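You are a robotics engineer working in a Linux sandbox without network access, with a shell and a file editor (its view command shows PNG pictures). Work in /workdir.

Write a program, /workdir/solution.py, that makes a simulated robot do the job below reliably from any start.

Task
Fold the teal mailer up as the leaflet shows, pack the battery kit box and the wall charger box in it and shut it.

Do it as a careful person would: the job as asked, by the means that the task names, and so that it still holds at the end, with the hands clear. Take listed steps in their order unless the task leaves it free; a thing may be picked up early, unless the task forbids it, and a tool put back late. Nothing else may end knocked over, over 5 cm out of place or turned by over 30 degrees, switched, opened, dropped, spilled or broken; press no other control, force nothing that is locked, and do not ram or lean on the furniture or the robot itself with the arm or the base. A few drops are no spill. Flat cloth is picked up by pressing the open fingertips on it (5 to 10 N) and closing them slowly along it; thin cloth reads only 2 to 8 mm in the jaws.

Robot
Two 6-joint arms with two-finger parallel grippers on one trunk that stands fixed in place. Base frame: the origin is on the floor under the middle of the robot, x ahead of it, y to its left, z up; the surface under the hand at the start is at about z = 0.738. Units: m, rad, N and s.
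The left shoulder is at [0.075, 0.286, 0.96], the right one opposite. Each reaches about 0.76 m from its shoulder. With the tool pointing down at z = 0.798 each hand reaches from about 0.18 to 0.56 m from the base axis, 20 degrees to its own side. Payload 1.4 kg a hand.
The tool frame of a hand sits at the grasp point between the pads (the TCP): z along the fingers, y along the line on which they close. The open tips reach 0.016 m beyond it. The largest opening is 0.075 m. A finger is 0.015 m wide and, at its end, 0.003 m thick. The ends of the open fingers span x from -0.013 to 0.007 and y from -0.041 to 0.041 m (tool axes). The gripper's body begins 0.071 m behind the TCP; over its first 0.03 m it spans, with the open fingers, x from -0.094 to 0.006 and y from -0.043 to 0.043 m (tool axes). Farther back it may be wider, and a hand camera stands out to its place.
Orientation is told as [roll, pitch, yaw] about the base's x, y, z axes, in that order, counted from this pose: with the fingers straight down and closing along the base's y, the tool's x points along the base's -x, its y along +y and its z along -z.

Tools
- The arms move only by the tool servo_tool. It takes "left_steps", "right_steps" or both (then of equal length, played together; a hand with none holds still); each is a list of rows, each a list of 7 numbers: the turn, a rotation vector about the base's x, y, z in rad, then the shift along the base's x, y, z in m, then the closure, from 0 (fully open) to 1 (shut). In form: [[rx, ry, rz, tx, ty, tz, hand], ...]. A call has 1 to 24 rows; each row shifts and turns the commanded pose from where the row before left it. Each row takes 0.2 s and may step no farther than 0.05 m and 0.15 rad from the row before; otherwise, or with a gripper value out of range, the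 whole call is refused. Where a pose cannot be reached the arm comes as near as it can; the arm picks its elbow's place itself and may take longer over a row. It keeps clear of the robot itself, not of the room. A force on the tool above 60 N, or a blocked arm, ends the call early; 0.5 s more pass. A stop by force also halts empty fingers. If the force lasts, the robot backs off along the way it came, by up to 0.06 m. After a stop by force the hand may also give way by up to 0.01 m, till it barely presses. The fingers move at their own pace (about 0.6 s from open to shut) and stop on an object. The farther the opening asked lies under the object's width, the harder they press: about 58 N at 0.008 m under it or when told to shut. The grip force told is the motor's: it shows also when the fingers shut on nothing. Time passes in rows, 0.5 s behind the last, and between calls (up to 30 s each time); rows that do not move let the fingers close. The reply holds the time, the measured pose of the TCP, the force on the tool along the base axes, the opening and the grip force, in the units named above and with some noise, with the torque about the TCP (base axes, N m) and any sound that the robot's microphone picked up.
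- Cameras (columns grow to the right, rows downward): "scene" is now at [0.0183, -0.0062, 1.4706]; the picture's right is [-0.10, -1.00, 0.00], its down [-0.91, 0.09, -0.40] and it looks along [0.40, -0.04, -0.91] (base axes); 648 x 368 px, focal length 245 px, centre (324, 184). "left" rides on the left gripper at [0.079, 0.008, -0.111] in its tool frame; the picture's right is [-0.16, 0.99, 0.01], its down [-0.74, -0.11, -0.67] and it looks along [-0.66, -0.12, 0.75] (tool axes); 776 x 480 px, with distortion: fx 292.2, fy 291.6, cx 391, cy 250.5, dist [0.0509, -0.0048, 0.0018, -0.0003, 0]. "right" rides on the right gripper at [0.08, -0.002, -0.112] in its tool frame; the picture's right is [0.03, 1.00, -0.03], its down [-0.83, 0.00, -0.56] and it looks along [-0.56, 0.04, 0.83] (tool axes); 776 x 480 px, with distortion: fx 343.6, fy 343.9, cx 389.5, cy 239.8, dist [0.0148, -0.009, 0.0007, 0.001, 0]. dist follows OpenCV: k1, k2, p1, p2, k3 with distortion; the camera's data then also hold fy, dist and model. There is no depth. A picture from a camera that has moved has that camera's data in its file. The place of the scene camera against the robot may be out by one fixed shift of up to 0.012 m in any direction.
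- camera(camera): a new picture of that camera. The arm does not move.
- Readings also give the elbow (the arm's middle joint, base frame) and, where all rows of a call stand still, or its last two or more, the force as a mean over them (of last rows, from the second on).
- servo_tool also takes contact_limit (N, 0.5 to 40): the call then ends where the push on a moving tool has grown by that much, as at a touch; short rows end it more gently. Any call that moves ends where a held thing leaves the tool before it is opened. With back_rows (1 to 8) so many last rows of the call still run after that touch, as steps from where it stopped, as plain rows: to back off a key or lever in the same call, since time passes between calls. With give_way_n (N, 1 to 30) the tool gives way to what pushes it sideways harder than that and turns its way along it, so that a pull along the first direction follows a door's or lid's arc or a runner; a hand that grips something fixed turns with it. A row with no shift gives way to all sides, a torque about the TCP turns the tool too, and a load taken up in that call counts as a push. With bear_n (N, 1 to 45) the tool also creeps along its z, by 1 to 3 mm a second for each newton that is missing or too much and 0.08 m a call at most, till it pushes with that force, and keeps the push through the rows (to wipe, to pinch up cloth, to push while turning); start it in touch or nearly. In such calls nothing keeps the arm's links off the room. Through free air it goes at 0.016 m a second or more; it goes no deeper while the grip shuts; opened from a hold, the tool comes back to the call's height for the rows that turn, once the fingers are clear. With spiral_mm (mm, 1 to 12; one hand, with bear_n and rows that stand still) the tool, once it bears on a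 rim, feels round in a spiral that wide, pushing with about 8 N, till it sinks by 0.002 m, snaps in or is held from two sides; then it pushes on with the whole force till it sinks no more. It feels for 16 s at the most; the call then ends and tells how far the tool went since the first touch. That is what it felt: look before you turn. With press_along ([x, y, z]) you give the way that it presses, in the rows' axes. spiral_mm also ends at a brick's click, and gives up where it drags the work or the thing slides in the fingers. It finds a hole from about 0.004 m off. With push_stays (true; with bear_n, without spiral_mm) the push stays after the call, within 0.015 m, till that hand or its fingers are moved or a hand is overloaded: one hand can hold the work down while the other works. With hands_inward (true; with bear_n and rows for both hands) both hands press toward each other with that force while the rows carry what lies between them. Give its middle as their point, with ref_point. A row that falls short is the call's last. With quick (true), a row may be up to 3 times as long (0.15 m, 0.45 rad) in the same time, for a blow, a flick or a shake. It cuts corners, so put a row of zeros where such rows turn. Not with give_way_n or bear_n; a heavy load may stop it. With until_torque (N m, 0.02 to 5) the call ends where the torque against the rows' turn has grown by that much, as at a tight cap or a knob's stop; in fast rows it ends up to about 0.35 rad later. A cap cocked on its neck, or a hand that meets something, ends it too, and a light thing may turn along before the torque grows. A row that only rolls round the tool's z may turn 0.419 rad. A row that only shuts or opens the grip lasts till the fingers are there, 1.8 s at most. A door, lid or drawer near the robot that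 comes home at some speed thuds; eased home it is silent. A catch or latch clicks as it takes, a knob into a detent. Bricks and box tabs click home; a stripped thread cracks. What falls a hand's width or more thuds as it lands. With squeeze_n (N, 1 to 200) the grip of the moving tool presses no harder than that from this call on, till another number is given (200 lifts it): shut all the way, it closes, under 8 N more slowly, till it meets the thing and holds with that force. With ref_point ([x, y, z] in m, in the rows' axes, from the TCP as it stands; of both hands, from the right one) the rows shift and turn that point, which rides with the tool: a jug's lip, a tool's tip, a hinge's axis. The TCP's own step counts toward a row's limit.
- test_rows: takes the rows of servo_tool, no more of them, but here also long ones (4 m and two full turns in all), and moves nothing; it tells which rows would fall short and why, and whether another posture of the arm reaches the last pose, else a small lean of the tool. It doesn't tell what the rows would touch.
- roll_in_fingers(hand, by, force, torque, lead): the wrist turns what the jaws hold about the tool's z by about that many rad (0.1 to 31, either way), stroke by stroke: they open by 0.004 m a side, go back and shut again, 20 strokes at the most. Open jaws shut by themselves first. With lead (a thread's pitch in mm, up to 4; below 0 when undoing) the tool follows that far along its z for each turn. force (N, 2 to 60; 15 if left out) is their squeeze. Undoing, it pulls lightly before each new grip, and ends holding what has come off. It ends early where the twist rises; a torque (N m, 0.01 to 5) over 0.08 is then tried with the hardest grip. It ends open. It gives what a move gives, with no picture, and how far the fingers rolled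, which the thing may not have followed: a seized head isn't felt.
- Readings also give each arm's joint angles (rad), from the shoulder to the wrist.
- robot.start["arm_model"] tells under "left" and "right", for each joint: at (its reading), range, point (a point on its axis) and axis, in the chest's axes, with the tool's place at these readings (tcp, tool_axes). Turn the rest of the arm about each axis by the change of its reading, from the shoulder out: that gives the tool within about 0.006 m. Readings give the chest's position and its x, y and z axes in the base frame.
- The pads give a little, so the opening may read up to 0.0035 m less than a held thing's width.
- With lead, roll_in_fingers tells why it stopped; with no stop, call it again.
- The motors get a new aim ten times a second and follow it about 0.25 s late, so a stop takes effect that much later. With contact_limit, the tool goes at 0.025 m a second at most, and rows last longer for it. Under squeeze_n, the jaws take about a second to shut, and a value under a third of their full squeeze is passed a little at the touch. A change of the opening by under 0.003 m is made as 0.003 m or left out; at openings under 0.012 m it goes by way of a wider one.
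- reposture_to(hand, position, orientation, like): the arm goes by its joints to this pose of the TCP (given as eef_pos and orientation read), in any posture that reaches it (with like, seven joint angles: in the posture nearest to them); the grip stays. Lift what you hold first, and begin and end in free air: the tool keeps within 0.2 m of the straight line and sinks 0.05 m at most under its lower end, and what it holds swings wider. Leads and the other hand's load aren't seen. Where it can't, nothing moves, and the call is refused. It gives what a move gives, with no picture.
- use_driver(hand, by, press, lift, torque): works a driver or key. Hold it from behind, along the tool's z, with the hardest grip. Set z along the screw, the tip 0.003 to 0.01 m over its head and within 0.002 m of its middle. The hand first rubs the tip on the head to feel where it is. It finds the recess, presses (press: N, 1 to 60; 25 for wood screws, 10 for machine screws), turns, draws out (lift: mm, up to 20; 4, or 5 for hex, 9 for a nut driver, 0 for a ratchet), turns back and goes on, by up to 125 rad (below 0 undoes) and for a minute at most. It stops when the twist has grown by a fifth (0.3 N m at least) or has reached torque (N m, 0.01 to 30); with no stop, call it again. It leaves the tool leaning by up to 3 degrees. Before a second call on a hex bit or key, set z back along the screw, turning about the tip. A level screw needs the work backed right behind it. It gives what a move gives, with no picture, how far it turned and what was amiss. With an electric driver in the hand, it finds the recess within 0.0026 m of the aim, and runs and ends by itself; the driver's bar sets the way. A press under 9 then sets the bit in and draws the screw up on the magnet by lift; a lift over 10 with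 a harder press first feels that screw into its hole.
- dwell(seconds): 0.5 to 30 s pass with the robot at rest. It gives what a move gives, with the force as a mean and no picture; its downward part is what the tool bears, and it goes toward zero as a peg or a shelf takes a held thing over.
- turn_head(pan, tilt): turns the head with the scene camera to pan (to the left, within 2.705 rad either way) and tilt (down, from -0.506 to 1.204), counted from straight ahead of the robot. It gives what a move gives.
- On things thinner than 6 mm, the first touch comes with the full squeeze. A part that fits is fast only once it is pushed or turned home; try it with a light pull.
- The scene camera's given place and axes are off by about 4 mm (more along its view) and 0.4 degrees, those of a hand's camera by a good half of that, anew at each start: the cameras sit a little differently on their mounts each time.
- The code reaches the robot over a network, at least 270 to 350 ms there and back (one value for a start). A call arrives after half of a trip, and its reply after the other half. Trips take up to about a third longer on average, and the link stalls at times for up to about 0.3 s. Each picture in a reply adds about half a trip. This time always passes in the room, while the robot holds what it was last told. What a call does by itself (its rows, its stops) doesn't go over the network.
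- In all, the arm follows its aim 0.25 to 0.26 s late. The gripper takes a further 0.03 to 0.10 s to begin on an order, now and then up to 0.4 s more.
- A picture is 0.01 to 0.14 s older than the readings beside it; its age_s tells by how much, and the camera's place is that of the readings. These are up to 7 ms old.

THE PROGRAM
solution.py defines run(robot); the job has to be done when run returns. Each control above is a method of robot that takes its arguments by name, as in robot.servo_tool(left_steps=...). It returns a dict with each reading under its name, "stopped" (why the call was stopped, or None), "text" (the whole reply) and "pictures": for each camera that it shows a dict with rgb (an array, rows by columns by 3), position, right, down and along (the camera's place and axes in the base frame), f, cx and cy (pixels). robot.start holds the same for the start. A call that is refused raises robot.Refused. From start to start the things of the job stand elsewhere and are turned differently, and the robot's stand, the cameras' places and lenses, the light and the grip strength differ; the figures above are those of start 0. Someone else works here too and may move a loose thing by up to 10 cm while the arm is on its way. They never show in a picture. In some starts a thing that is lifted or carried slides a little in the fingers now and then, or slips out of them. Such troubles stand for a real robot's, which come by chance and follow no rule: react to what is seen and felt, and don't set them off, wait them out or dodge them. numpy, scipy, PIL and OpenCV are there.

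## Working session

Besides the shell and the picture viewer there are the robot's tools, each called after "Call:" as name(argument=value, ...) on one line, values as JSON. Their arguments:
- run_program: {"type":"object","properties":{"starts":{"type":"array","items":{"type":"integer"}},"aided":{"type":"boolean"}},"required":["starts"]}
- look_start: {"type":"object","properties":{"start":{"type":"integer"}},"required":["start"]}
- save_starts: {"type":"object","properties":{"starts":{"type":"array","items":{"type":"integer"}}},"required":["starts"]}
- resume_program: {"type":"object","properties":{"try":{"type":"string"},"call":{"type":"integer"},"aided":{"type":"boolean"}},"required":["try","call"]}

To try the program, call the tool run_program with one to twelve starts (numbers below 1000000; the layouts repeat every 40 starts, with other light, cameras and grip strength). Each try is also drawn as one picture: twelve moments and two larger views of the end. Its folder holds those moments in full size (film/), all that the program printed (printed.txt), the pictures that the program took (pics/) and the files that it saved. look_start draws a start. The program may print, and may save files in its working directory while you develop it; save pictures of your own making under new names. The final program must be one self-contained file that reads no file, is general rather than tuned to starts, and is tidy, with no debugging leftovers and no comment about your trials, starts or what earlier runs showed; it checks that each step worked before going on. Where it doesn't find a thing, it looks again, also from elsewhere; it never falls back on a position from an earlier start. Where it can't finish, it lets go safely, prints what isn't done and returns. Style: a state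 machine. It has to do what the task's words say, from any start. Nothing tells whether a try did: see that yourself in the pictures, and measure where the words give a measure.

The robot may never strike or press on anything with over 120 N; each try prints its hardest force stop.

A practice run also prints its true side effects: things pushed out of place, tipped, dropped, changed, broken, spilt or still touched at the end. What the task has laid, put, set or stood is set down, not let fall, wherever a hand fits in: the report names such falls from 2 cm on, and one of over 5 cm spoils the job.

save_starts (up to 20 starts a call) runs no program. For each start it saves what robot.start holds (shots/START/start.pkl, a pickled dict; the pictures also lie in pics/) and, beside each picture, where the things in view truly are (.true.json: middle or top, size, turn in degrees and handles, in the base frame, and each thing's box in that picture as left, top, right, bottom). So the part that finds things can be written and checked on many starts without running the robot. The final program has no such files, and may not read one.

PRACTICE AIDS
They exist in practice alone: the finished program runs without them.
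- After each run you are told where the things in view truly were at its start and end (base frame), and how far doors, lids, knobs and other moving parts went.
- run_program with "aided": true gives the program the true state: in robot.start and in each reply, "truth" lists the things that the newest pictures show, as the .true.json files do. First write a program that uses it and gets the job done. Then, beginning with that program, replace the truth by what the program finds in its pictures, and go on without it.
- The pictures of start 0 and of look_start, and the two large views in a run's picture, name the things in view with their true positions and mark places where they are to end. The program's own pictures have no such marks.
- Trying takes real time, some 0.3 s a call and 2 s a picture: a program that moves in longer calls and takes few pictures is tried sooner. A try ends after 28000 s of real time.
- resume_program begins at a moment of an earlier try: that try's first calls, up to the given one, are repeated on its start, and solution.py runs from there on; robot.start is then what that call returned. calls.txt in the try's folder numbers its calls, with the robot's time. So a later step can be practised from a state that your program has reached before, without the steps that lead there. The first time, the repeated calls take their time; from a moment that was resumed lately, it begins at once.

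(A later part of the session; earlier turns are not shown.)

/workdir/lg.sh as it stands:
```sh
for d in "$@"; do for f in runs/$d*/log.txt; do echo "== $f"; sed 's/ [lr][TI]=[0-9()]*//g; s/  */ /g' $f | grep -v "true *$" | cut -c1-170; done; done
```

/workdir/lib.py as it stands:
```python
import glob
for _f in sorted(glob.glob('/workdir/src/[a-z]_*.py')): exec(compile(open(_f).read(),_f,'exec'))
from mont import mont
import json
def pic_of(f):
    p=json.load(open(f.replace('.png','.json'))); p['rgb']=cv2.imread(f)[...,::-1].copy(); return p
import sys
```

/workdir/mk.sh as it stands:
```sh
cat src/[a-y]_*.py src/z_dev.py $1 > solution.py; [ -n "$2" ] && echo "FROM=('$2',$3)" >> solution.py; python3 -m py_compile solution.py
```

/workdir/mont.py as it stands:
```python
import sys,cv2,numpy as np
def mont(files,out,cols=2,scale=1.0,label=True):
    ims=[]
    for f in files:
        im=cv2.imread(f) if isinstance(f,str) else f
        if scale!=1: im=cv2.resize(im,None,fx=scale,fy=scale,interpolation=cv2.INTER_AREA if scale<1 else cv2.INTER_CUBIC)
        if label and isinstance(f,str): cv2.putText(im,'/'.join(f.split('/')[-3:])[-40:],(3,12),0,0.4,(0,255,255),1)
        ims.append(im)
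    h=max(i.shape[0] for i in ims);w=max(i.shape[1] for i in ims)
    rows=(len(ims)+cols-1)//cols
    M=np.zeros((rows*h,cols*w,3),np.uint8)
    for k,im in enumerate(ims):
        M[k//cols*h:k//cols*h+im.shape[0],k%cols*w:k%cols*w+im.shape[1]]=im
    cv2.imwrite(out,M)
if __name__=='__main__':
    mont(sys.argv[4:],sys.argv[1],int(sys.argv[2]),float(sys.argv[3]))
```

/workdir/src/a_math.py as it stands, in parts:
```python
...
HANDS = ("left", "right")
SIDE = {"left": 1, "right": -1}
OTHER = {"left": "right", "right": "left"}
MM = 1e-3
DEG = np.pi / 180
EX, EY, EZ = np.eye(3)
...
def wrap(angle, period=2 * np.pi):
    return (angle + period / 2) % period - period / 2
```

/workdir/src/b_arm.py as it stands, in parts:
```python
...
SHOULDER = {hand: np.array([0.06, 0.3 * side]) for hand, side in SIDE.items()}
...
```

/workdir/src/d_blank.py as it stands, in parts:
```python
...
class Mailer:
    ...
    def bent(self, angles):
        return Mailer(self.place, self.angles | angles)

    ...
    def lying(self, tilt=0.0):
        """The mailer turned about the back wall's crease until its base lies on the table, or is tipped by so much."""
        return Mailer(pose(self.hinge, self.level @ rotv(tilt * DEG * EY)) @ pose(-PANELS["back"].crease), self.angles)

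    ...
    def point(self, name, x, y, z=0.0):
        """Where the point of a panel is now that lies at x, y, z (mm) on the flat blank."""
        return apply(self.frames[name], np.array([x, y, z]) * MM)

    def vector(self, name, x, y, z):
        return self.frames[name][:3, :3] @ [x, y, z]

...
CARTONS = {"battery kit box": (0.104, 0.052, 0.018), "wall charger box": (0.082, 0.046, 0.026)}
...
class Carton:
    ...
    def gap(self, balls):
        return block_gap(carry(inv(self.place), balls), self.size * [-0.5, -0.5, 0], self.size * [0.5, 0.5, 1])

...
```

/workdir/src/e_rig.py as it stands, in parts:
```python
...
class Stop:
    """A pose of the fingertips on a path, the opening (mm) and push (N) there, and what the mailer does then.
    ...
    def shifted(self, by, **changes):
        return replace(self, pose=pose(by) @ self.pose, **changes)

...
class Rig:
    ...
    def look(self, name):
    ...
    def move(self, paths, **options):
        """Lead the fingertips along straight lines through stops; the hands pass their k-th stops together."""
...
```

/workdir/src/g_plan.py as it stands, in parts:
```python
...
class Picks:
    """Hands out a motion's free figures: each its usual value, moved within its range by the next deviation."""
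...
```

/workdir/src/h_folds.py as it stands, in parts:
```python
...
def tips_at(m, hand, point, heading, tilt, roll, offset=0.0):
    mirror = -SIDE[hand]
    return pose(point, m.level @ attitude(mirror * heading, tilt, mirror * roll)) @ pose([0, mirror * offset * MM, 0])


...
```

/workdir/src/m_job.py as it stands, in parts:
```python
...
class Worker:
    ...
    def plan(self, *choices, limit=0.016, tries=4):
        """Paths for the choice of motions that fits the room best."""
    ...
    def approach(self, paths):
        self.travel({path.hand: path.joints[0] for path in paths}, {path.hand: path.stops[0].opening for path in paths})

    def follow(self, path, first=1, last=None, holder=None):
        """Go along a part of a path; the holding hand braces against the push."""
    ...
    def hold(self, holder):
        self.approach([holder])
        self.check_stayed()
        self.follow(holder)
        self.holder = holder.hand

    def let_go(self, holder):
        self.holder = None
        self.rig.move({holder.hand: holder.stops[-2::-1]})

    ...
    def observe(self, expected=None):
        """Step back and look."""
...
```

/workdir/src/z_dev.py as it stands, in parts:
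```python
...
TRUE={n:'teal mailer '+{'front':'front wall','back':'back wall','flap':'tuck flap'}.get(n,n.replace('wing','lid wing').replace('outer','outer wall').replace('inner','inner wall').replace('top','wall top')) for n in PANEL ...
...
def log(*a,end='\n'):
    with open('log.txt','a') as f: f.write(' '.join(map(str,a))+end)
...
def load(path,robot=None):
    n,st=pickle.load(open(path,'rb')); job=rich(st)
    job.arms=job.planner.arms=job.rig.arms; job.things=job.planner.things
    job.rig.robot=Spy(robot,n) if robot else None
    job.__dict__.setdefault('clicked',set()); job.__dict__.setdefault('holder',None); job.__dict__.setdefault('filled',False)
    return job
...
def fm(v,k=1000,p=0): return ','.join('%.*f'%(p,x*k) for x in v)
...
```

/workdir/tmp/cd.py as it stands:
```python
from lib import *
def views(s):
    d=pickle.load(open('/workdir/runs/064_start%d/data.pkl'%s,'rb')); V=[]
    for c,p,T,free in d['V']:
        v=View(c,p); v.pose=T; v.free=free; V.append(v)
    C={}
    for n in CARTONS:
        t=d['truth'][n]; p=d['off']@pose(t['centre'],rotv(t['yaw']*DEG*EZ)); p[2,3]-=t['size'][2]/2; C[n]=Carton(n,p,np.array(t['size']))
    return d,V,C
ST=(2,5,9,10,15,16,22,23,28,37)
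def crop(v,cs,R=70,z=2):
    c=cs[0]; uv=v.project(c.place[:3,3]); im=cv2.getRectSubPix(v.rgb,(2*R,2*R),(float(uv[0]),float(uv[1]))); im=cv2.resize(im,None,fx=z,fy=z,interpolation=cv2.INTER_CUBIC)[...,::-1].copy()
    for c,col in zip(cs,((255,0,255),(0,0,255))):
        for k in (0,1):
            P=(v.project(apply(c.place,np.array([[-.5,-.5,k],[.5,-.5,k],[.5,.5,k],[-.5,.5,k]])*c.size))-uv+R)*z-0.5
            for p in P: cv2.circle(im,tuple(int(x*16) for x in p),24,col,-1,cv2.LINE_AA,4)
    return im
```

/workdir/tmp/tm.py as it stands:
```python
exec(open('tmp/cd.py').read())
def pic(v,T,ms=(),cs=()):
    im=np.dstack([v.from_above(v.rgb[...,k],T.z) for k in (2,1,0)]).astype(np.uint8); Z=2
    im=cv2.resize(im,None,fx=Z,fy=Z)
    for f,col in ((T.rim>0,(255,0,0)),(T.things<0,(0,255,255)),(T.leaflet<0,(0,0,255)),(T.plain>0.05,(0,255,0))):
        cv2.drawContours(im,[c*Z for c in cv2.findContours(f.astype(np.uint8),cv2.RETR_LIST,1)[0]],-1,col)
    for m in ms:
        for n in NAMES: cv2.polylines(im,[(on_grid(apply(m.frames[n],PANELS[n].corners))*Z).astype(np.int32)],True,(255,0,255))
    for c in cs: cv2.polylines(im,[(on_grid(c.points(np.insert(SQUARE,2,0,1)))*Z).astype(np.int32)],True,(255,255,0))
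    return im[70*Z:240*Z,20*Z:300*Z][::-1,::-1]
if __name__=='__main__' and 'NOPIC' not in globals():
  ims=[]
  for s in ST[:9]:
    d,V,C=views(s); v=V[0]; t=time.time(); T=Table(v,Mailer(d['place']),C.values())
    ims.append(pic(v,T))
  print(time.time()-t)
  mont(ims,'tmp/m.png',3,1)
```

```bash
cd /workdir && cat > st.sh <<'E'
# merge moves and truth lines
for d in runs/$1*; do (grep " true" $d/log.txt | sed 's/^ *//'; cat $d/moves.txt) | sort -n -s -k1,1 | sed 's/ w[0-9.]* q[0-9.]*//g' | awk '/true/{ $1="";$2=""; printf "%s", $0; next}{printf "\n%s",$0}END{print ""}'; done
E
sh st.sh 097
```

```text
282 |l 106,81,2 e-2.5,-0.4,-1.2 F-2,2,32 p0,0,-28
285 |l 106,81,2 e-2.6,-0.5,-1.3 F-1,2,31 p0,0,-28 |r -115,-88,36 e-2.2,-1.9,-0.4 F1,-0,2 p0,0,0  @460,102,749/5
290 |l 106,81,2 e-2.5,-0.6,-1.3 F-2,2,31 p0,0,-28 |r -98,-87,34 e0.4,-0.8,-0.6 F-1,-2,1 p0,0,0  @460,102,749/5
292 |l 106,81,2 e-2.5,-0.6,-1.2 F-2,0,32 p0,0,-28 |r -86,-81,53 e1.3,4.4,3.5 F-2,-0,-2 p1,-0,2  @460,102,749/5 B=13
294 |l 106,81,2 e-2.5,-0.6,-1.1 F-2,2,32 p0,0,-28 |r -57,-81,116 e7.7,4.3,10.3 F-1,-0,-3 p2,-0,3  @461,102,749/5 F=6 B=31
296 |l 106,81,2 e-2.3,-0.7,-1.0 F-3,2,33 p0,0,-28 |r -24,-84,160 e5.4,2.1,2.2 F-2,1,-5 p3,0,1  @461,102,749/5 F=7 B=52
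298 |l 106,81,2 e-2.6,-0.1,-0.6 F-1,1,32 p0,0,-28 |r 15,-84,184 e6.5,1.5,5.2 F-3,-3,-2 p3,-0,1  @461,102,749/5 F=7 B=66
300 |l 106,82,3 e-2.8,0.0,-0.3 F-1,2,31 p0,0,-28 |r 56,-85,196 e5.4,0.9,5.1 F-4,-3,-0 p3,-0,0  @461,102,750/5 F=7 B=80
302 |l 106,81,2 e-2.7,-0.1,-0.6 F-1,1,30 p0,0,-28 |r 8,-84,178 e-1.3,2.0,-0.7 F1,4,0 p0,0,0  @461,102,749/5 F=7 B=63
304 |l 106,81,2 e-2.6,-0.2,-0.9 F-0,1,31 p0,0,-28 |r -32,-84,152 e-2.9,1.4,-3.8 F2,2,-0 p0,0,0  @461,102,749/5 F=6 B=49
306 |l 106,81,2 e-2.6,-0.1,-0.9 F-1,1,32 p0,0,-28 |r -56,-87,115 e0.5,-1.5,-0.7 F0,-1,1 p0,0,0  @461,102,749/5 B=33
308 |l 106,81,2 e-2.6,-0.1,-0.9 F-1,1,31 p0,0,-28 |r -77,-87,61 e-0.3,-1.4,-0.2 F0,-0,2 p0,0,0  @461,102,749/5 B=32
310 |l 108,81,3 e-0.1,-1.0,-0.2 F1,-0,-2 p0,0,0  @461,102,749/5 B=32
312 |l 110,79,36 e1.6,-2.4,-1.8 F1,-0,-1 p0,0,0  @461,102,749/5 B=32
315 |l 20,31,35 e-2.9,0.6,-1.0 F-0,-1,1 p0,0,0  @461,102,749/5 B=31
317 |l 15,31,26 e-1.7,0.2,-0.4 F0,1,1 p0,0,0  @461,102,749/5 B=30
319 |l 14,29,19 e1.9,-1.1,3.3 F1,1,3 p0,0,0  @462,101,749/6 B=30
321 |l 18,26,15 e7.6,-4.0,10.1 F-0,1,6 p0,0,0  @469,102,749/9 F=7 B=30
323 |l 15,28,4 e4.6,-1.7,-0.5 F2,1,20 p0,0,-18  @469,102,749/9 B=30
325 |l 15,28,4 e5.3,-2.0,-0.2 F0,1,22 p-1,-0,-18 |r -66,-79,71 e16.3,7.1,17.4 F1,1,1 p3,0,4  @469,102,749/9 B=30
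327 |l 15,28,4 e5.5,-1.7,-0.5 F4,-0,19 p-2,-0,-18 |r -27,-73,96 e34.6,12.2,31.1 F-2,-3,1 p4,0,3  @469,102,749/9 B=30
329 |l 15,28,4 e5.3,-1.6,-0.5 F3,-0,20 p-2,-0,-18 |r -3,-80,80 e30.1,5.8,15.6 F-2,-2,-0 p4,0,0  @469,102,749/9 B=30
331 |l 17,27,5 e7.0,-2.7,0.7 F-0,1,20 p0,0,-18 |r -63,-86,62 e-1.1,-0.7,-1.4 F2,1,-0 p0,0,0  @469,102,749/9 B=30
333 |l 17,27,5 e7.0,-2.8,0.6 F-1,1,21 p0,0,-18 |r -89,-91,52 e-5.6,-5.3,-5.9 F1,3,-2 p0,0,0  @469,102,749/9 B=30
335 |l 17,27,5 e7.0,-2.9,0.6 F-1,0,21 p0,0,-18 |r -107,-82,74 e1.9,3.9,0.5 F2,3,-1 p0,0,0  @469,102,749/9 B=30
337 |l 14,28,5 e4.3,-2.4,0.7 F0,0,-2 p0,0,0  @469,102,749/9 B=30
339 |l 11,28,17 e-0.2,-1.5,0.6 F0,-1,-1 p0,0,0  @469,102,749/9 B=30
341 |l 16,30,28 e-0.6,-0.5,1.2 F0,0,-2 p0,0,0  @469,102,749/9 B=30
343 |l 23,28,36 e0.2,-1.5,-0.1 F1,-0,-2 p0,0,0  @469,102,749/9 B=30
345 |l 22,30,71 e-1.2,-0.2,0.0 F-1,-1,-2 p0,0,0  @469,102,749/9 B=30
```

```bash
cd /workdir && cat > tmp/far.py <<'E'
import sys; sys.path.insert(0,'/workdir')
from lib import *
L={}
for s in range(40):
    T={}
    for f in glob.glob(f'/workdir/shots/{s}/pics/*.true.json'):
        for t in json.load(open(f))['things']: T[t['name']]=t
    L[s]=T
pickle.dump(L,open('/workdir/tmp/layouts.pkl','wb'))
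for s,T in L.items():
    m=T['teal mailer']; out='%2d M %3.0f,%4.0f/%3.0f'%(s,m['centre'][0]*1000,m['centre'][1]*1000,m['yaw']+90)
    for n in CARTONS:
        if n not in T: out+=' | ?'; continue
        c=np.array(T[n]['centre'][:2]); r=[(np.linalg.norm(c-SHOULDER[h]),abs(wrap(T[n]['yaw']-np.arctan2(*(c-SHOULDER[h])[::-1])/DEG,180)),h[0]) for h in HANDS]
        if min(r)[0]>0.46: out+=' | %s %3.0f,%4.0f '%(n[0],*c*1000)+' '.join('%s%.0f/%.0f'%(h,d*1000,a) for d,a,h in sorted(r) if d<.72)
    print(out)
E
python3 tmp/far.py; cat tmp/fe.py; sed -n 1,200p tmp/pl2.py
```

```text
 0 M 318, 116/-32
 1 M 413, 207/-42 | b 570,-133 r537/31 l669/89
 2 M 398, 146/  6 | b 638,-102 r611/46 l704/80
 3 M 421, 124/-41
 4 M 393, 126/  5 | w 576, -90 r557/1 l647/58
 5 M 388, 237/  2 | w 553,-145 r517/10 l664/49
 6 M 400, 192/ -5 | b 560, -74 r549/50 l624/11
 7 M 438, 148/ 19 | b 616,-101 r591/57 l686/67
 8 M 423, 217/-13 | w 523,-101 r504/24 l613/40
 9 M 447, 158/-43 | w 612,-173 r566/81
10 M 311, 294/ 18 | b 570,  53 l567/55 r620/6 | w 454,  27 l479/65 r512/40
11 M 377,  43/ -3 | w 588,-278 r528/16
12 M 376, 172/  6 | b 604, -58 r595/20 l651/77
13 M 401, 168/  5 | w 498,-143 r465/16 l623/49
14 M 315, 160/ 23 | w 604, -99 r580/43 l675/81
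15 M 372, 142/-10 | b 585,-191 r536/27 l719/28 | w 611, -91 r589/50 l676/74
16 M 420, 275/ 33 | w 625, -71 r610/59 l676/66
17 M 352, 317/ -6 | w 599,  84 l581/67 r662/10
18 M 280, 157/-11
19 M 287, 159/-20 | b 520, -91 r505/30 l604/34
20 M 354, 308/ -9 | w 548,  77 l537/87 r617/30
21 M 416, 169/ 10 | b 618,-127 r584/27 l703/81
22 M 297, 146/ 17 | b 577,  -4 r596/79 l600/19
23 M 319, 336/  0 | w 637,  57 l626/52 r679/3
24 M 422, 194/ -8 | w 574, -78 r560/18 l638/41
25 M 388,  61/ -7
26 M 434, 151/ 17
27 M 336, 150/  3 | b 521,-104 r501/79 l613/37
28 M 489, 113/-63
29 M 385, 162/-11
30 M 459, 140/ 30 | w 628,-125 r594/82 l709/44
31 M 388, 172/ -7 | b 519,-106 r498/23 l613/41
32 M 435, 161/-10 | b 587,-114 r559/37 l670/20
33 M 425,  71/-39
34 M 373, 251/  7 | w 579, -30 r585/14 l615/73
35 M 415,  32/ -3 | b 621,-221 r567/12
36 M 379,  34/ -8 | w 557,-250 r500/47
37 M 380, 199/ 44 | b 652, 108 l622/51 r719/76
38 M 353, 156/  7 | w 548,-177 r503/57 l682/1
39 M 301, 168/  2 | b 573, -56 r568/0 l624/60
import sys; sys.path.insert(0,'/workdir')
from lib import *
def show(job,mot,tries=2):
    best=None
    for sc in (0,.5,.7,.7)[:tries]:
        t=time.time(); f=job.planner.fit(mot,sc)
        if best is None or f[2]<best[2]: best=f
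        if best[1]<.004: break
    p=best[0]; b=job.planner.lacks_of(p)[-len(p[0].stops):]
    return '%s %s %s c%.1f'%(next(iter(mot.values())).func.__name__,told(p),'B%d@%d'%(b.max()/MM,b.argmax()) if b.max()>.003 else '',best[2]),p
def park(job):
    for a in job.arms.values(): a.goal_q=a.q=a.rest; a.opening=0
import sys; sys.path.insert(0,"/workdir")
NOPIC=1
exec(open('tmp/tm.py').read())
def scene(run):
    f=sorted(glob.glob('runs/%s/pics/*_scene.png'%run))[1]; v=View('scene',pic_of(f)); v.cov=np.diag(np.repeat([0.002,0.007],3)**2)
    st=pickle.load(open('shots/0/start.pkl','rb'))
    for h in HANDS:
        a=Arm(st,h); j=a.chain(a.rest)[1]; v.hide(a.balls(a.rest,75)); v.hide(np.linspace([*j[1],0.05],[*j[2],0.05],8))
    s=Sighting([v],search_mailer(v,Mailer(pose([0.4,0.1,0.738]))),spread(0.01,0.05,0.1,0.01)); s=Sighting([v],s.mailer.lying(),spread(0.005,0.02,0.1,0.01))
    v.pose=s.cameras[0]; m=Mailer(s.mailer.lying().place)
    C=[search_carton(v,n,m,m.place[2,3]-HALF_CARD) for n in CARTONS]
    return v,m,[c or Carton(n,flat_pose(0.29,-0.17,0.74,-1.3),np.array(CARTONS[n])) for c,n in zip(C,CARTONS)]
ims=[]
for run in sys.argv[1:]:
    v,m,C=scene(run); t=time.time(); T=Table(v,m,C)
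    a=best_spot(m,T); r=m.at(*a).bent(dict(back=44,front=44)); b=best_spot(r,T); Z=working_zone(m,T); P=[]
    for c in C:
        o=distance_to(np.any([hull(k.points(footprint(k)/k.size)) for k in (P or C[1:])],0))
        P.append(replace(c,place=parking_spots(c,'right',T,Z,o)[0]))
    for c,k in (C,C[::-1]):
        if stretch('right',spot_of(c)[None])[0]>0.05: P.append(replace(c,place=nearer_spot(c,'right',T,distance_to(np.any([hull(apply(m.frames[n],PANELS[n].corners)) for n in NAMES],0)))))
    print(run,*['%.3f %.2f %d c%.1f;'%(*s[:2],s[2]/DEG,awkwardness(k,T,s[None])[0]) for s,k in ((a,m),(b,r))],'%.1fs'%(time.time()-t))
    ims.append(pic(v,T,[m.at(*a)],P)[:,40:520])
mont(ims,'tmp/m.png',4,1)
```

```bash
cd /workdir && cat > exp/g1.py <<'E'
MOST=1
TRIALS=[(10,8,5),(0,0,5),(4,8,5),(12,22,5),(10,8,9),(20,8,5),(10,8,13),(-10,-10,5),(12,35,5),(0,8,5)]
def SETUP(job):
    S=job.rig.robot; rig=job.rig; H='left'; arm=rig.arms[H]
    def motion(m,yaw,tilt,roll,pick,hand):
        y=SIDE[hand]*35; pick(0,1); force=8
        axle=m.point("base",-66.4,y,-1); out=m.vector("base",-1,0,0); radius=69
        def stop(angle,beyond,opening=59.0,inward=0.0,upward=0.0):
            ray,lift=(np.cos(a*DEG)*out+np.sin(a*DEG)*EZ for a in (angle,angle+90))
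            tips=tips_at(m,hand,axle+(radius+beyond)*MM*ray+0.006*abs(np.sin(tilt*DEG))*EZ,90+yaw,tilt,-roll,-29.5)
            return Stop(tips,opening,upward*lift-inward*ray,m.bent({'front':angle}),("front","base","table"),speed=0.05)
        return [stop(0,0,75).shifted(0.03*EZ),stop(0,0,75).shifted(0.01*EZ,exact=True),stop(0,0,75).shifted(0.001*EZ),stop(0,0,59,0,-1),
                replace(stop(0,0,59,force,-2),pause=1),replace(stop(3,0,59,force,1),speed=0.02),replace(stop(13,0,59,force,2.5),speed=0.03),
                *(stop(13,0,59,f,2.5) for f in (6.5,5.3,4.3,3.4,2.6,1.8)),stop(1,0,59),stop(1,0,75),stop(0,0,75).shifted(0.03*EZ)]
    for k,g in enumerate(TRIALS):
        if k%4==0:
            if k: job.let_go(holder); job.observe()
            m=job.mailer.lying()
            work,holder=job.plan({H:partial(motion,m,*g),OTHER[H]:partial(hold_base,m)})
            job.hold(holder); job.approach([work])
        work.stops=motion(m,*g,Picks(),H)
        try:
            job.follow(work,0,7,holder=holder); rig.look(H)
            log(g,'F %.1f'%S.truth[TRUE['front']]['now'],end=' ')
            for j in range(7,14):
                e=m.level.T@gap(arm.goal,arm.tip)[0]; log('%.1f:F%s e%s'%(np.linalg.norm(arm.push),fm((m.level.T@arm.force)[::2],1),fm(e[::2])),end=' ')
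                if e[0]>0.012 or j==13: break
                job.follow(work,j,j+1,holder=holder)
            job.follow(work,13,holder=holder); log('')
        except Trouble as e: log(g,e); rig.move({H:work.stops[-1:]})
UNTIL=lambda job:True
E
sh mk.sh exp/g1.py 093_start9 250
```

```text
(no output)
```

Call:
resume_program(try="093_start9", call=250, aided=true)

```text
start 9: the program ran to its end; ended at 498 s after 0 calls; force stops 0; side effects: none; picture: runs/098_start9/film.png
truly, at the start (base frame, m): teal mailer middle [0.447, 0.158, 0.743], turned -133.0 degrees; battery kit box middle [0.364, -0.176, 0.751], turned -142.0 degrees; teal mailer inside top [0.45, 0.155, 0.745], turned -133.0 degrees; wall charger box middle [0.612, -0.173, 0.755], turned 112.0 degrees; lens ring middle [0.426, -0.456, 0.756], turned -125.0 degrees; lens ring middle [0.452, -0.418, 0.756], turned -125.0 degrees; loudspeaker middle [0.464, -0.488, 0.758], turned -125.0 degrees; yellow cloth middle [0.493, 0.638, 0.76], its own corners [[0.577, 0.646, 0.748], [0.523, 0.587, 0.744], [0.406, 0.621, 0.743], [0.46, 0.752, 0.744]], 29% lying open; sim reader middle [0.494, -0.445, 0.758], turned -125.0 degrees; camera module middle [0.486, -0.371, 0.758], turned -125.0 degrees; charging coil middle [0.51, -0.538, 0.756], turned -125.0 degrees; parts carrier middle [0.516, -0.435, 0.749], turned -125.0 degrees; vibration motor middle [0.525, -0.401, 0.758], turned -125.0 degrees; camera module middle [0.512, -0.333, 0.758], turned -125.0 degrees; teal mailer left front ear middle [0.467, 0.325, 0.743], turned to -0.0 degrees (shut 90.0, open 0.0); phone battery pack middle [0.552, -0.479, 0.759], turned -125.0 degrees
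truly, at the end (base frame, m): teal mailer middle [0.441, 0.158, 0.743], turned -131.0 degrees; teal mailer inside top [0.444, 0.155, 0.745], turned -131.0 degrees; wall charger box middle [0.611, -0.173, 0.755], turned 112.0 degrees; teal mailer right back ear middle [0.427, -0.009, 0.743], turned to -0.0 degrees (shut 90.0, open 0.0); teal mailer front wall middle [0.365, 0.224, 0.743], turned to -0.0 degrees (shut 90.0, open 0.0); teal mailer left front ear middle [0.454, 0.325, 0.743], turned to 0.1 degrees (shut 90.0, open 0.0); teal mailer right outer wall middle [0.347, 0.05, 0.743], turned to 0.0 degrees (shut 90.0, open 0.0); teal mailer right wall top middle [0.322, 0.021, 0.743], turned to 0.3 degrees (shut 90.0, open 0.0); teal mailer right inner wall middle [0.298, -0.007, 0.743], turned to 0.0 degrees (shut 90.0, open 0.0); teal mailer right lid wing middle [0.512, -0.067, 0.743], turned to 0.0 degrees (shut 90.0, open 0.0); teal mailer left outer wall middle [0.535, 0.266, 0.743], turned to 0.0 degrees (shut 90.0, open 0.0); teal mailer back wall middle [0.517, 0.092, 0.743], turned to -0.0 degrees (shut 90.0, open 0.0); teal mailer left wall top middle [0.559, 0.294, 0.743], turned to 0.1 degrees (shut 90.0, open 0.0); teal mailer right front ear middle [0.277, 0.122, 0.743], turned to 0.0 degrees (shut 90.0, open 0.0); teal mailer left inner wall middle [0.584, 0.323, 0.743], turned to 0.0 degrees (shut 90.0, open 0.0); teal mailer lid middle [0.592, 0.026, 0.743], turned to 0.0 degrees (shut 90.0, open 0.0)
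truly, parts that move: teal mailer left front ear turns from 90 (shut) to 0 (open) degrees: -0 at the start, -0 to 0.1 on the way, 0.1 at the end; teal mailer front wall turns from 90 (shut) to 0 (open) degrees: 0 at the start, 0 to 0 on the way, -0 at the end; teal mailer right front ear turns from 90 (shut) to 0 (open) degrees: -0 at the start, -0 to -0 on the way, 0 at the end; teal mailer left outer wall turns from 90 (shut) to 0 (open) degrees: 0 at the start, 0 to 0 on the way, 0 at the end; teal mailer right outer wall turns from 90 (shut) to 0 (open) degrees: 0 at the start, 0 to 0 on the way, 0 at the end; teal mailer back wall turns from 90 (shut) to 0 (open) degrees: -0 at the start, -0 to -0 on the way, -0 at the end; teal mailer left wall top turns from 90 (shut) to 0 (open) degrees: 0 at the start, 0 to 0.1 on the way, 0.1 at the end; teal mailer right wall top turns from 90 (shut) to 0 (open) degrees: 0 at the start, 0 to 0.3 on the way, 0.3 at the end
```

```bash
cd /workdir && cat runs/098*/log.txt
```

```text
resumed /workdir/runs/093_start9/ck_0250_.pkl
250 PLAN motion l[0]R19@0 r[17,21,119,27,5] B8@6 6s
Traceback (most recent call last):
  File "solution.py", line 2568, in run
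    SETUP(job)
    ~~~~~^^^^^
  File "solution.py", line 2594, in SETUP
    work,holder=job.plan({H:partial(motion,m,*g),OTHER[H]:partial(hold_base,m)})
                ~~~~~~~~^^^^^^^^^^^^^^^^^^^^^^^^^^^^^^^^^^^^^^^^^^^^^^^^^^^^^^^^
  File "solution.py", line 2520, in <lambda>
    old=getattr(cls,name); setattr(cls,name,lambda *a,**k:f(old,*a,**k))
                                                          ~^^^^^^^^^^^^
  File "solution.py", line 2535, in _
    if l.max()>(lim or old.__kwdefaults__['limit']): raise Trouble("there is no room for a motion")
                                                     ^^^^^^^^^^^^^^^^^^^^^^^^^^^^^^^^^^^^^^^^^^^^^^
<run_path>.Trouble: there is no room for a motion

END clear 250 real 6 cpu 6
```

```bash
cd /workdir && ls runs | tr '\n' ' ' | sed 's/_start/:/g'; echo; cat tmp/tm.py; awk '$1>=105 && $1<=116' runs/093_start23/moves.txt; sh lg.sh 093_start23 | head -24 | cut -c1-120; sed -n 108,116p runs/093_start23/calls.txt | cut -c1-200
```

```text
002:1 004:2 005:25 005:4 006:25 007:25 008:25 009:25 010:25 011:35 012:11 013:35 014:35 015:35 016:35 017:35 018:35 019:35 020:35 021:35 022:35 023:35 024:35 025:35 026:35 027:35 028:35 029:35 030:35 031:35 032:35 033:35 034:35 035:35 036:35 037:35 038:35 039:35 040:35 041:35 042:35 043:35 044:35 045:35 046:35 047:35 048:35 049:35 050:35 051:35 052:35 053:35 054:35 055:35 056:35 057:35 058:35 059:35 060:35 061:35 062:35 063:35 064:0 064:10 064:15 064:16 064:18 064:2 064:22 064:23 064:28 064:37 064:5 064:9 065:2 066:2 067:2 068:2 069:2 070:2 071:2 072:2 072:28 073:2 074:2 075:2 076:2 077:2 078:2 079:2 080:2 081:2 082:2 083:2 084:2 085:2 086:2 087:2 088:2 089:2 090:2 091:2 092:2 093:1 093:18 093:23 093:37 093:5 093:9 094:1 095:1 096:1 097:37 098:9 
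exec(open('tmp/cd.py').read())
def pic(v,T,ms=(),cs=()):
    im=np.dstack([v.from_above(v.rgb[...,k],T.z) for k in (2,1,0)]).astype(np.uint8); Z=2
    im=cv2.resize(im,None,fx=Z,fy=Z)
    for f,col in ((T.rim>0,(255,0,0)),(T.things<0,(0,255,255)),(T.leaflet<0,(0,0,255)),(T.plain>0.05,(0,255,0))):
        cv2.drawContours(im,[c*Z for c in cv2.findContours(f.astype(np.uint8),cv2.RETR_LIST,1)[0]],-1,col)
    for m in ms:
        for n in NAMES: cv2.polylines(im,[(on_grid(apply(m.frames[n],PANELS[n].corners))*Z).astype(np.int32)],True,(255,0,255))
    for c in cs: cv2.polylines(im,[(on_grid(c.points(np.insert(SQUARE,2,0,1)))*Z).astype(np.int32)],True,(255,255,0))
    return im[70*Z:240*Z,20*Z:300*Z][::-1,::-1]
if __name__=='__main__' and 'NOPIC' not in globals():
  ims=[]
  for s in ST[:9]:
    d,V,C=views(s); v=V[0]; t=time.time(); T=Table(v,Mailer(d['place']),C.values())
    ims.append(pic(v,T))
  print(time.time()-t)
  mont(ims,'tmp/m.png',3,1)
105 |r 195,-353,35 e-6.4,-3.4,-4.6 F6,4,-1 p0,0,0 w75.0 q0.75
109 |r 198,-352,2 e-3.9,-2.2,-5.4 F-1,-1,1 p0,0,0 w75.0 q0.79
114 |r 203,-348,57 e1.8,1.2,-0.3 F0,-1,-2 p0,0,0 w39.8 q0.69
== runs/093_start23/log.txt
 box b 316,1 81 
 box w 643,60 -152 
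cal [0.4 0.2 0.4 0.3 0.3 0.5 0.2 0.4] [0.4 0.3 0.3 0.3 0.4 0.2 0.3 0.2]
In state clear: the battery kit box has been moved
 49 saw 0.95 0s
 box b 390,4 81 was 316,1 81
 55 saw 0.95 0s
 box w 645,58 73 was 643,62 -151
 box w 644,63 -151 was 645,58 73
88 PLAN slide_carton r[208,47] 0s
91 PLAN slide_carton r[187,46] 0s
 box w 530,-10 -152 was 538,-15 -152
 [113] heard: crack
127 PLAN drag l[-41,154,83,-9,9] r[1,135,38,19,-1] 3s
 144 saw 0.87 @374,187/48.3 1s
144 PLAN drag l[21,122,99,-3,21] r[15,136,-21,26,7] 0s
 158 saw 0.89 @385,174/47.5 0s
cal [0.7 0.4 0.4 0.6 0.3 0.3 0.4 0.4 0.5 0.6 0.6 0.4 0.3 0.5 0.3 0.4] [0.7 0.4 0.5 0.4 0.4 0.5 0.3 0.3 0.6 0.4 0.4 0.4 0
194 PLAN tip_base r[10,0] l[96,45,41,15] 2s
 213 saw 0.87 @380,170/48.0 1s
213 PLAN drag l[2,137,87,-1,-5] r[-12,138,-10,17,5] 1s
 228 saw 0.89 @376,223/43.6 1s
228 PLAN tip_base r[10,0] l[96,45,41,15] 3s
108 202.1 s servo_tool
109 203.6 s servo_tool
110 204.8 s servo_tool
111 205.9 s servo_tool
112 207.0 s servo_tool
113 210.0 s servo_tool
114 211.9 s servo_tool
115 217.0 s servo_tool
116 218.0 s servo_tool
```

```bash
cd /workdir && sh lg.sh 093_start5 | sed -n '/raise_back/,$p' | cut -c1-150 | head -42; n=$(grep "PLAN crease_back " runs/093_start5/log.txt | head -1 | cut -d' ' -f1); awk -v n=$n '$1>=n && $1<=n+42' runs/093_start5/moves.txt | sed 's/ w[0-9.]* q[0-9.]*//g'
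```

```text
186 PLAN raise_back r[203,131,5,30,61,182,121,4,6,75] l[4,-1,59,26,-24] 7s
 198 saw 0.95 B=44 1s
198 PLAN crease_back r[174,132,8,11,61,156,93,23,9,71,148,86,15,0,35]R3@13 M6@3 l[0,200,87,36] 32s
 218 saw 0.84 F=34 B=94 lid=6(18) lBE=-9(-1) 1s
218 PLAN crease_front l[-34,89,29,-20,-23]R4@0 r[18,97,84,46,-12]M6@0 B10@7 18s
 232 saw 0.83 @442,97/-8.6 F=82 B=87 lid=14(18) lFE=-12 lBE=-3 rFE=-11 1s
232 PLAN drag l[-7,140,-37,10,18] r[-1,140,-31,12,22] 1s
 249 saw 0.84 @430,105/0.4 B=83 0s
249 PLAN crease_back_ear l[83,-7,16,62,84,-2,48,26,83,89,48,-37,19] r[0,200,85,35] 7s
 268 saw 0.87 B=72 lBE=89 1s
268 PLAN twist_front_ear l[7,8] r[0,200,85,35] 0s
 286 saw 0.87 lFE=84 1s
286 PLAN crease_back_ear r[83,-7,21,60,84,3,38,24,83,56,35,-18,20] l[0,200,85,35] 3s
 301 saw 0.88 rBE=86 1s
301 PLAN twist_front_ear r[-1,17] l[0,200,85,35] 0s
 319 saw 0.87 rFE=85 2s
319 PLAN lift_side l[15,0] r[-12,35,45,26,12] 0s
 336 saw 0.87 1s
336 PLAN stand_front l[-20,90,20,-22] r[0,200,85,35] 0s
 355 saw 0.88 0s
355 PLAN stand_back l[190,132,19,29,58] r[0,200,85,35] 2s
 370 saw 0.84 B=86 1s
370 PLAN fold_side l[4,26,36,56]M9@22 r[-13,19,24,34,11] 16s
 [404] stopped in row 12 (left hand): the held thing left the tool; the commanded pose is now the measured one
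 414 saw 0.68 @447,45/1.6 lid=12 lW=6 lO=51 rFE=89(84) 2s
414 PLAN drag l[-8,30,10,35,8] r[15,137,26,38,3] 2s
 429 saw 0.83 @433,111/-0.1 lO=56(51) rFE=84 1s
429 PLAN stand_front l[-20,90,20,-22] r[0,200,85,35] 0s
 448 saw 0.82 @437,112/-0.7 0s
448 PLAN fold_side l[9,18,34,55]R3@0 r[-14,35,37,30,8] 2s
 [457] stopped in row 15 (left hand): the held thing left the tool; the commanded pose is now the measured one
 [463] heard: click, click
 474 saw 0.82 @454,109/-2.6 F=88 B=88 lO=87 1s
 box b 375,-351 -2 was 379,-346 -2
474 PLAN drag l[-35,39,30] r[-2,142,70,38,-12] 1s
 491 saw 0.77 @423,101/0.6 0s
491 PLAN lift_side r[14,-1] l[-1,40,28,38,-10]M14@1 B14@0 4s
 509 saw 0.76 @420,105/1.0 1s
509 PLAN fold_side r[4,2,36,47]M14@22 O3@1 l[-3,30,10,36,4]M9@0 B24@19 8s
In state sides: there is no room for a motion
 514 saw 0.76 0s
 519 saw 0.77 1s
202 |l -5,198,3 e-5.4,-2.2,-2.3 F-3,-3,31 p0,0,-28
205 |l -5,198,3 e-5.3,-2.0,-1.9 F0,-2,28 p1,-0,-28 |r 3,-84,55 e12.3,2.1,23.7 F7,-4,11 p-1,0,-4
206 |l -5,198,3 e-5.3,-2.0,-1.9 F0,-1,29 p1,-0,-28 |r 2,-84,54 e10.8,2.4,22.1 F4,-3,12 p-2,-0,-7
207 |l -5,198,3 e-5.3,-2.0,-1.9 F1,1,31 p1,-0,-28 |r -2,-84,48 e7.5,2.0,16.2 F1,-3,14 p-3,0,-10
208 |l -5,198,3 e-5.3,-2.0,-1.9 F1,-1,30 p1,-0,-28 |r -4,-84,44 e5.4,1.5,12.0 F3,-2,16 p-4,0,-13
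209 |l -5,198,3 e-5.3,-2.0,-1.9 F0,-2,30 p1,-0,-28 |r -6,-84,43 e3.3,1.2,10.3 F3,-2,20 p-5,0,-15
210 |l -5,198,3 e-5.2,-2.0,-1.9 F0,-1,30 p1,-0,-28 |r -7,-85,42 e1.6,0.9,8.9 F5,-1,21 p-6,0,-18
211 |l -5,198,3 e-5.3,-2.1,-2.1 F-0,1,30 p0,0,-28 |r 96,-183,93 e2.5,-0.8,1.5 F-5,1,0 p0,0,0
212 |l 2,200,40 e1.7,-0.6,-0.1 F-1,-0,-1 p0,0,0
221 |r 15,-99,4 e-2.9,-2.1,-1.5 F-1,-1,20 p0,0,-18
223 |l -20,-29,30 e5.1,5.0,6.4 F-8,3,13 p2,0,-5 |r 18,-98,4 e-0.2,-0.4,-1.6 F1,-1,21 p-1,-0,-18
224 |l -18,-29,29 e6.7,4.9,5.0 F-8,4,15 p4,0,-8 |r 18,-98,4 e-0.2,-0.4,-1.6 F-0,-2,21 p-1,-0,-18
225 |l -18,-29,28 e7.5,5.1,4.2 F-8,3,15 p4,0,-9 |r 18,-98,4 e-0.1,-0.5,-1.6 F0,-1,19 p-1,-0,-18
226 |l -94,-35,85 e2.4,-1.3,2.0 F0,1,-2 p0,0,0 |r 18,-98,4 e-0.3,-0.7,-1.5 F-1,-1,21 p0,0,-18
227 |r 17,-97,39 e-0.5,1.0,-1.0 F0,1,-2 p0,0,0
237 |l -4,141,4 e3.2,0.2,1.5 F1,2,13 p0,0,-8 |r 0,-139,3 e1.7,0.3,0.8 F-1,1,10 p0,0,-8
238 |l -52,137,4 e-6.5,-1.8,1.2 F2,1,10 p-4,-0,-8 |r 13,-137,3 e10.8,1.3,0.8 F-3,-2,6 p3,2,-8
239 |l -52,137,4 e-5.8,-1.0,1.3 F1,0,10 p-2,0,-8 |r 11,-135,4 e9.1,2.9,0.9 F-2,-3,8 p1,2,-8
240 |l -52,138,4 e-6.2,-0.5,1.2 F-1,0,10 p-1,0,-8 |r 11,-135,4 e8.8,3.4,0.9 F0,-1,7 p-0,2,-8
```

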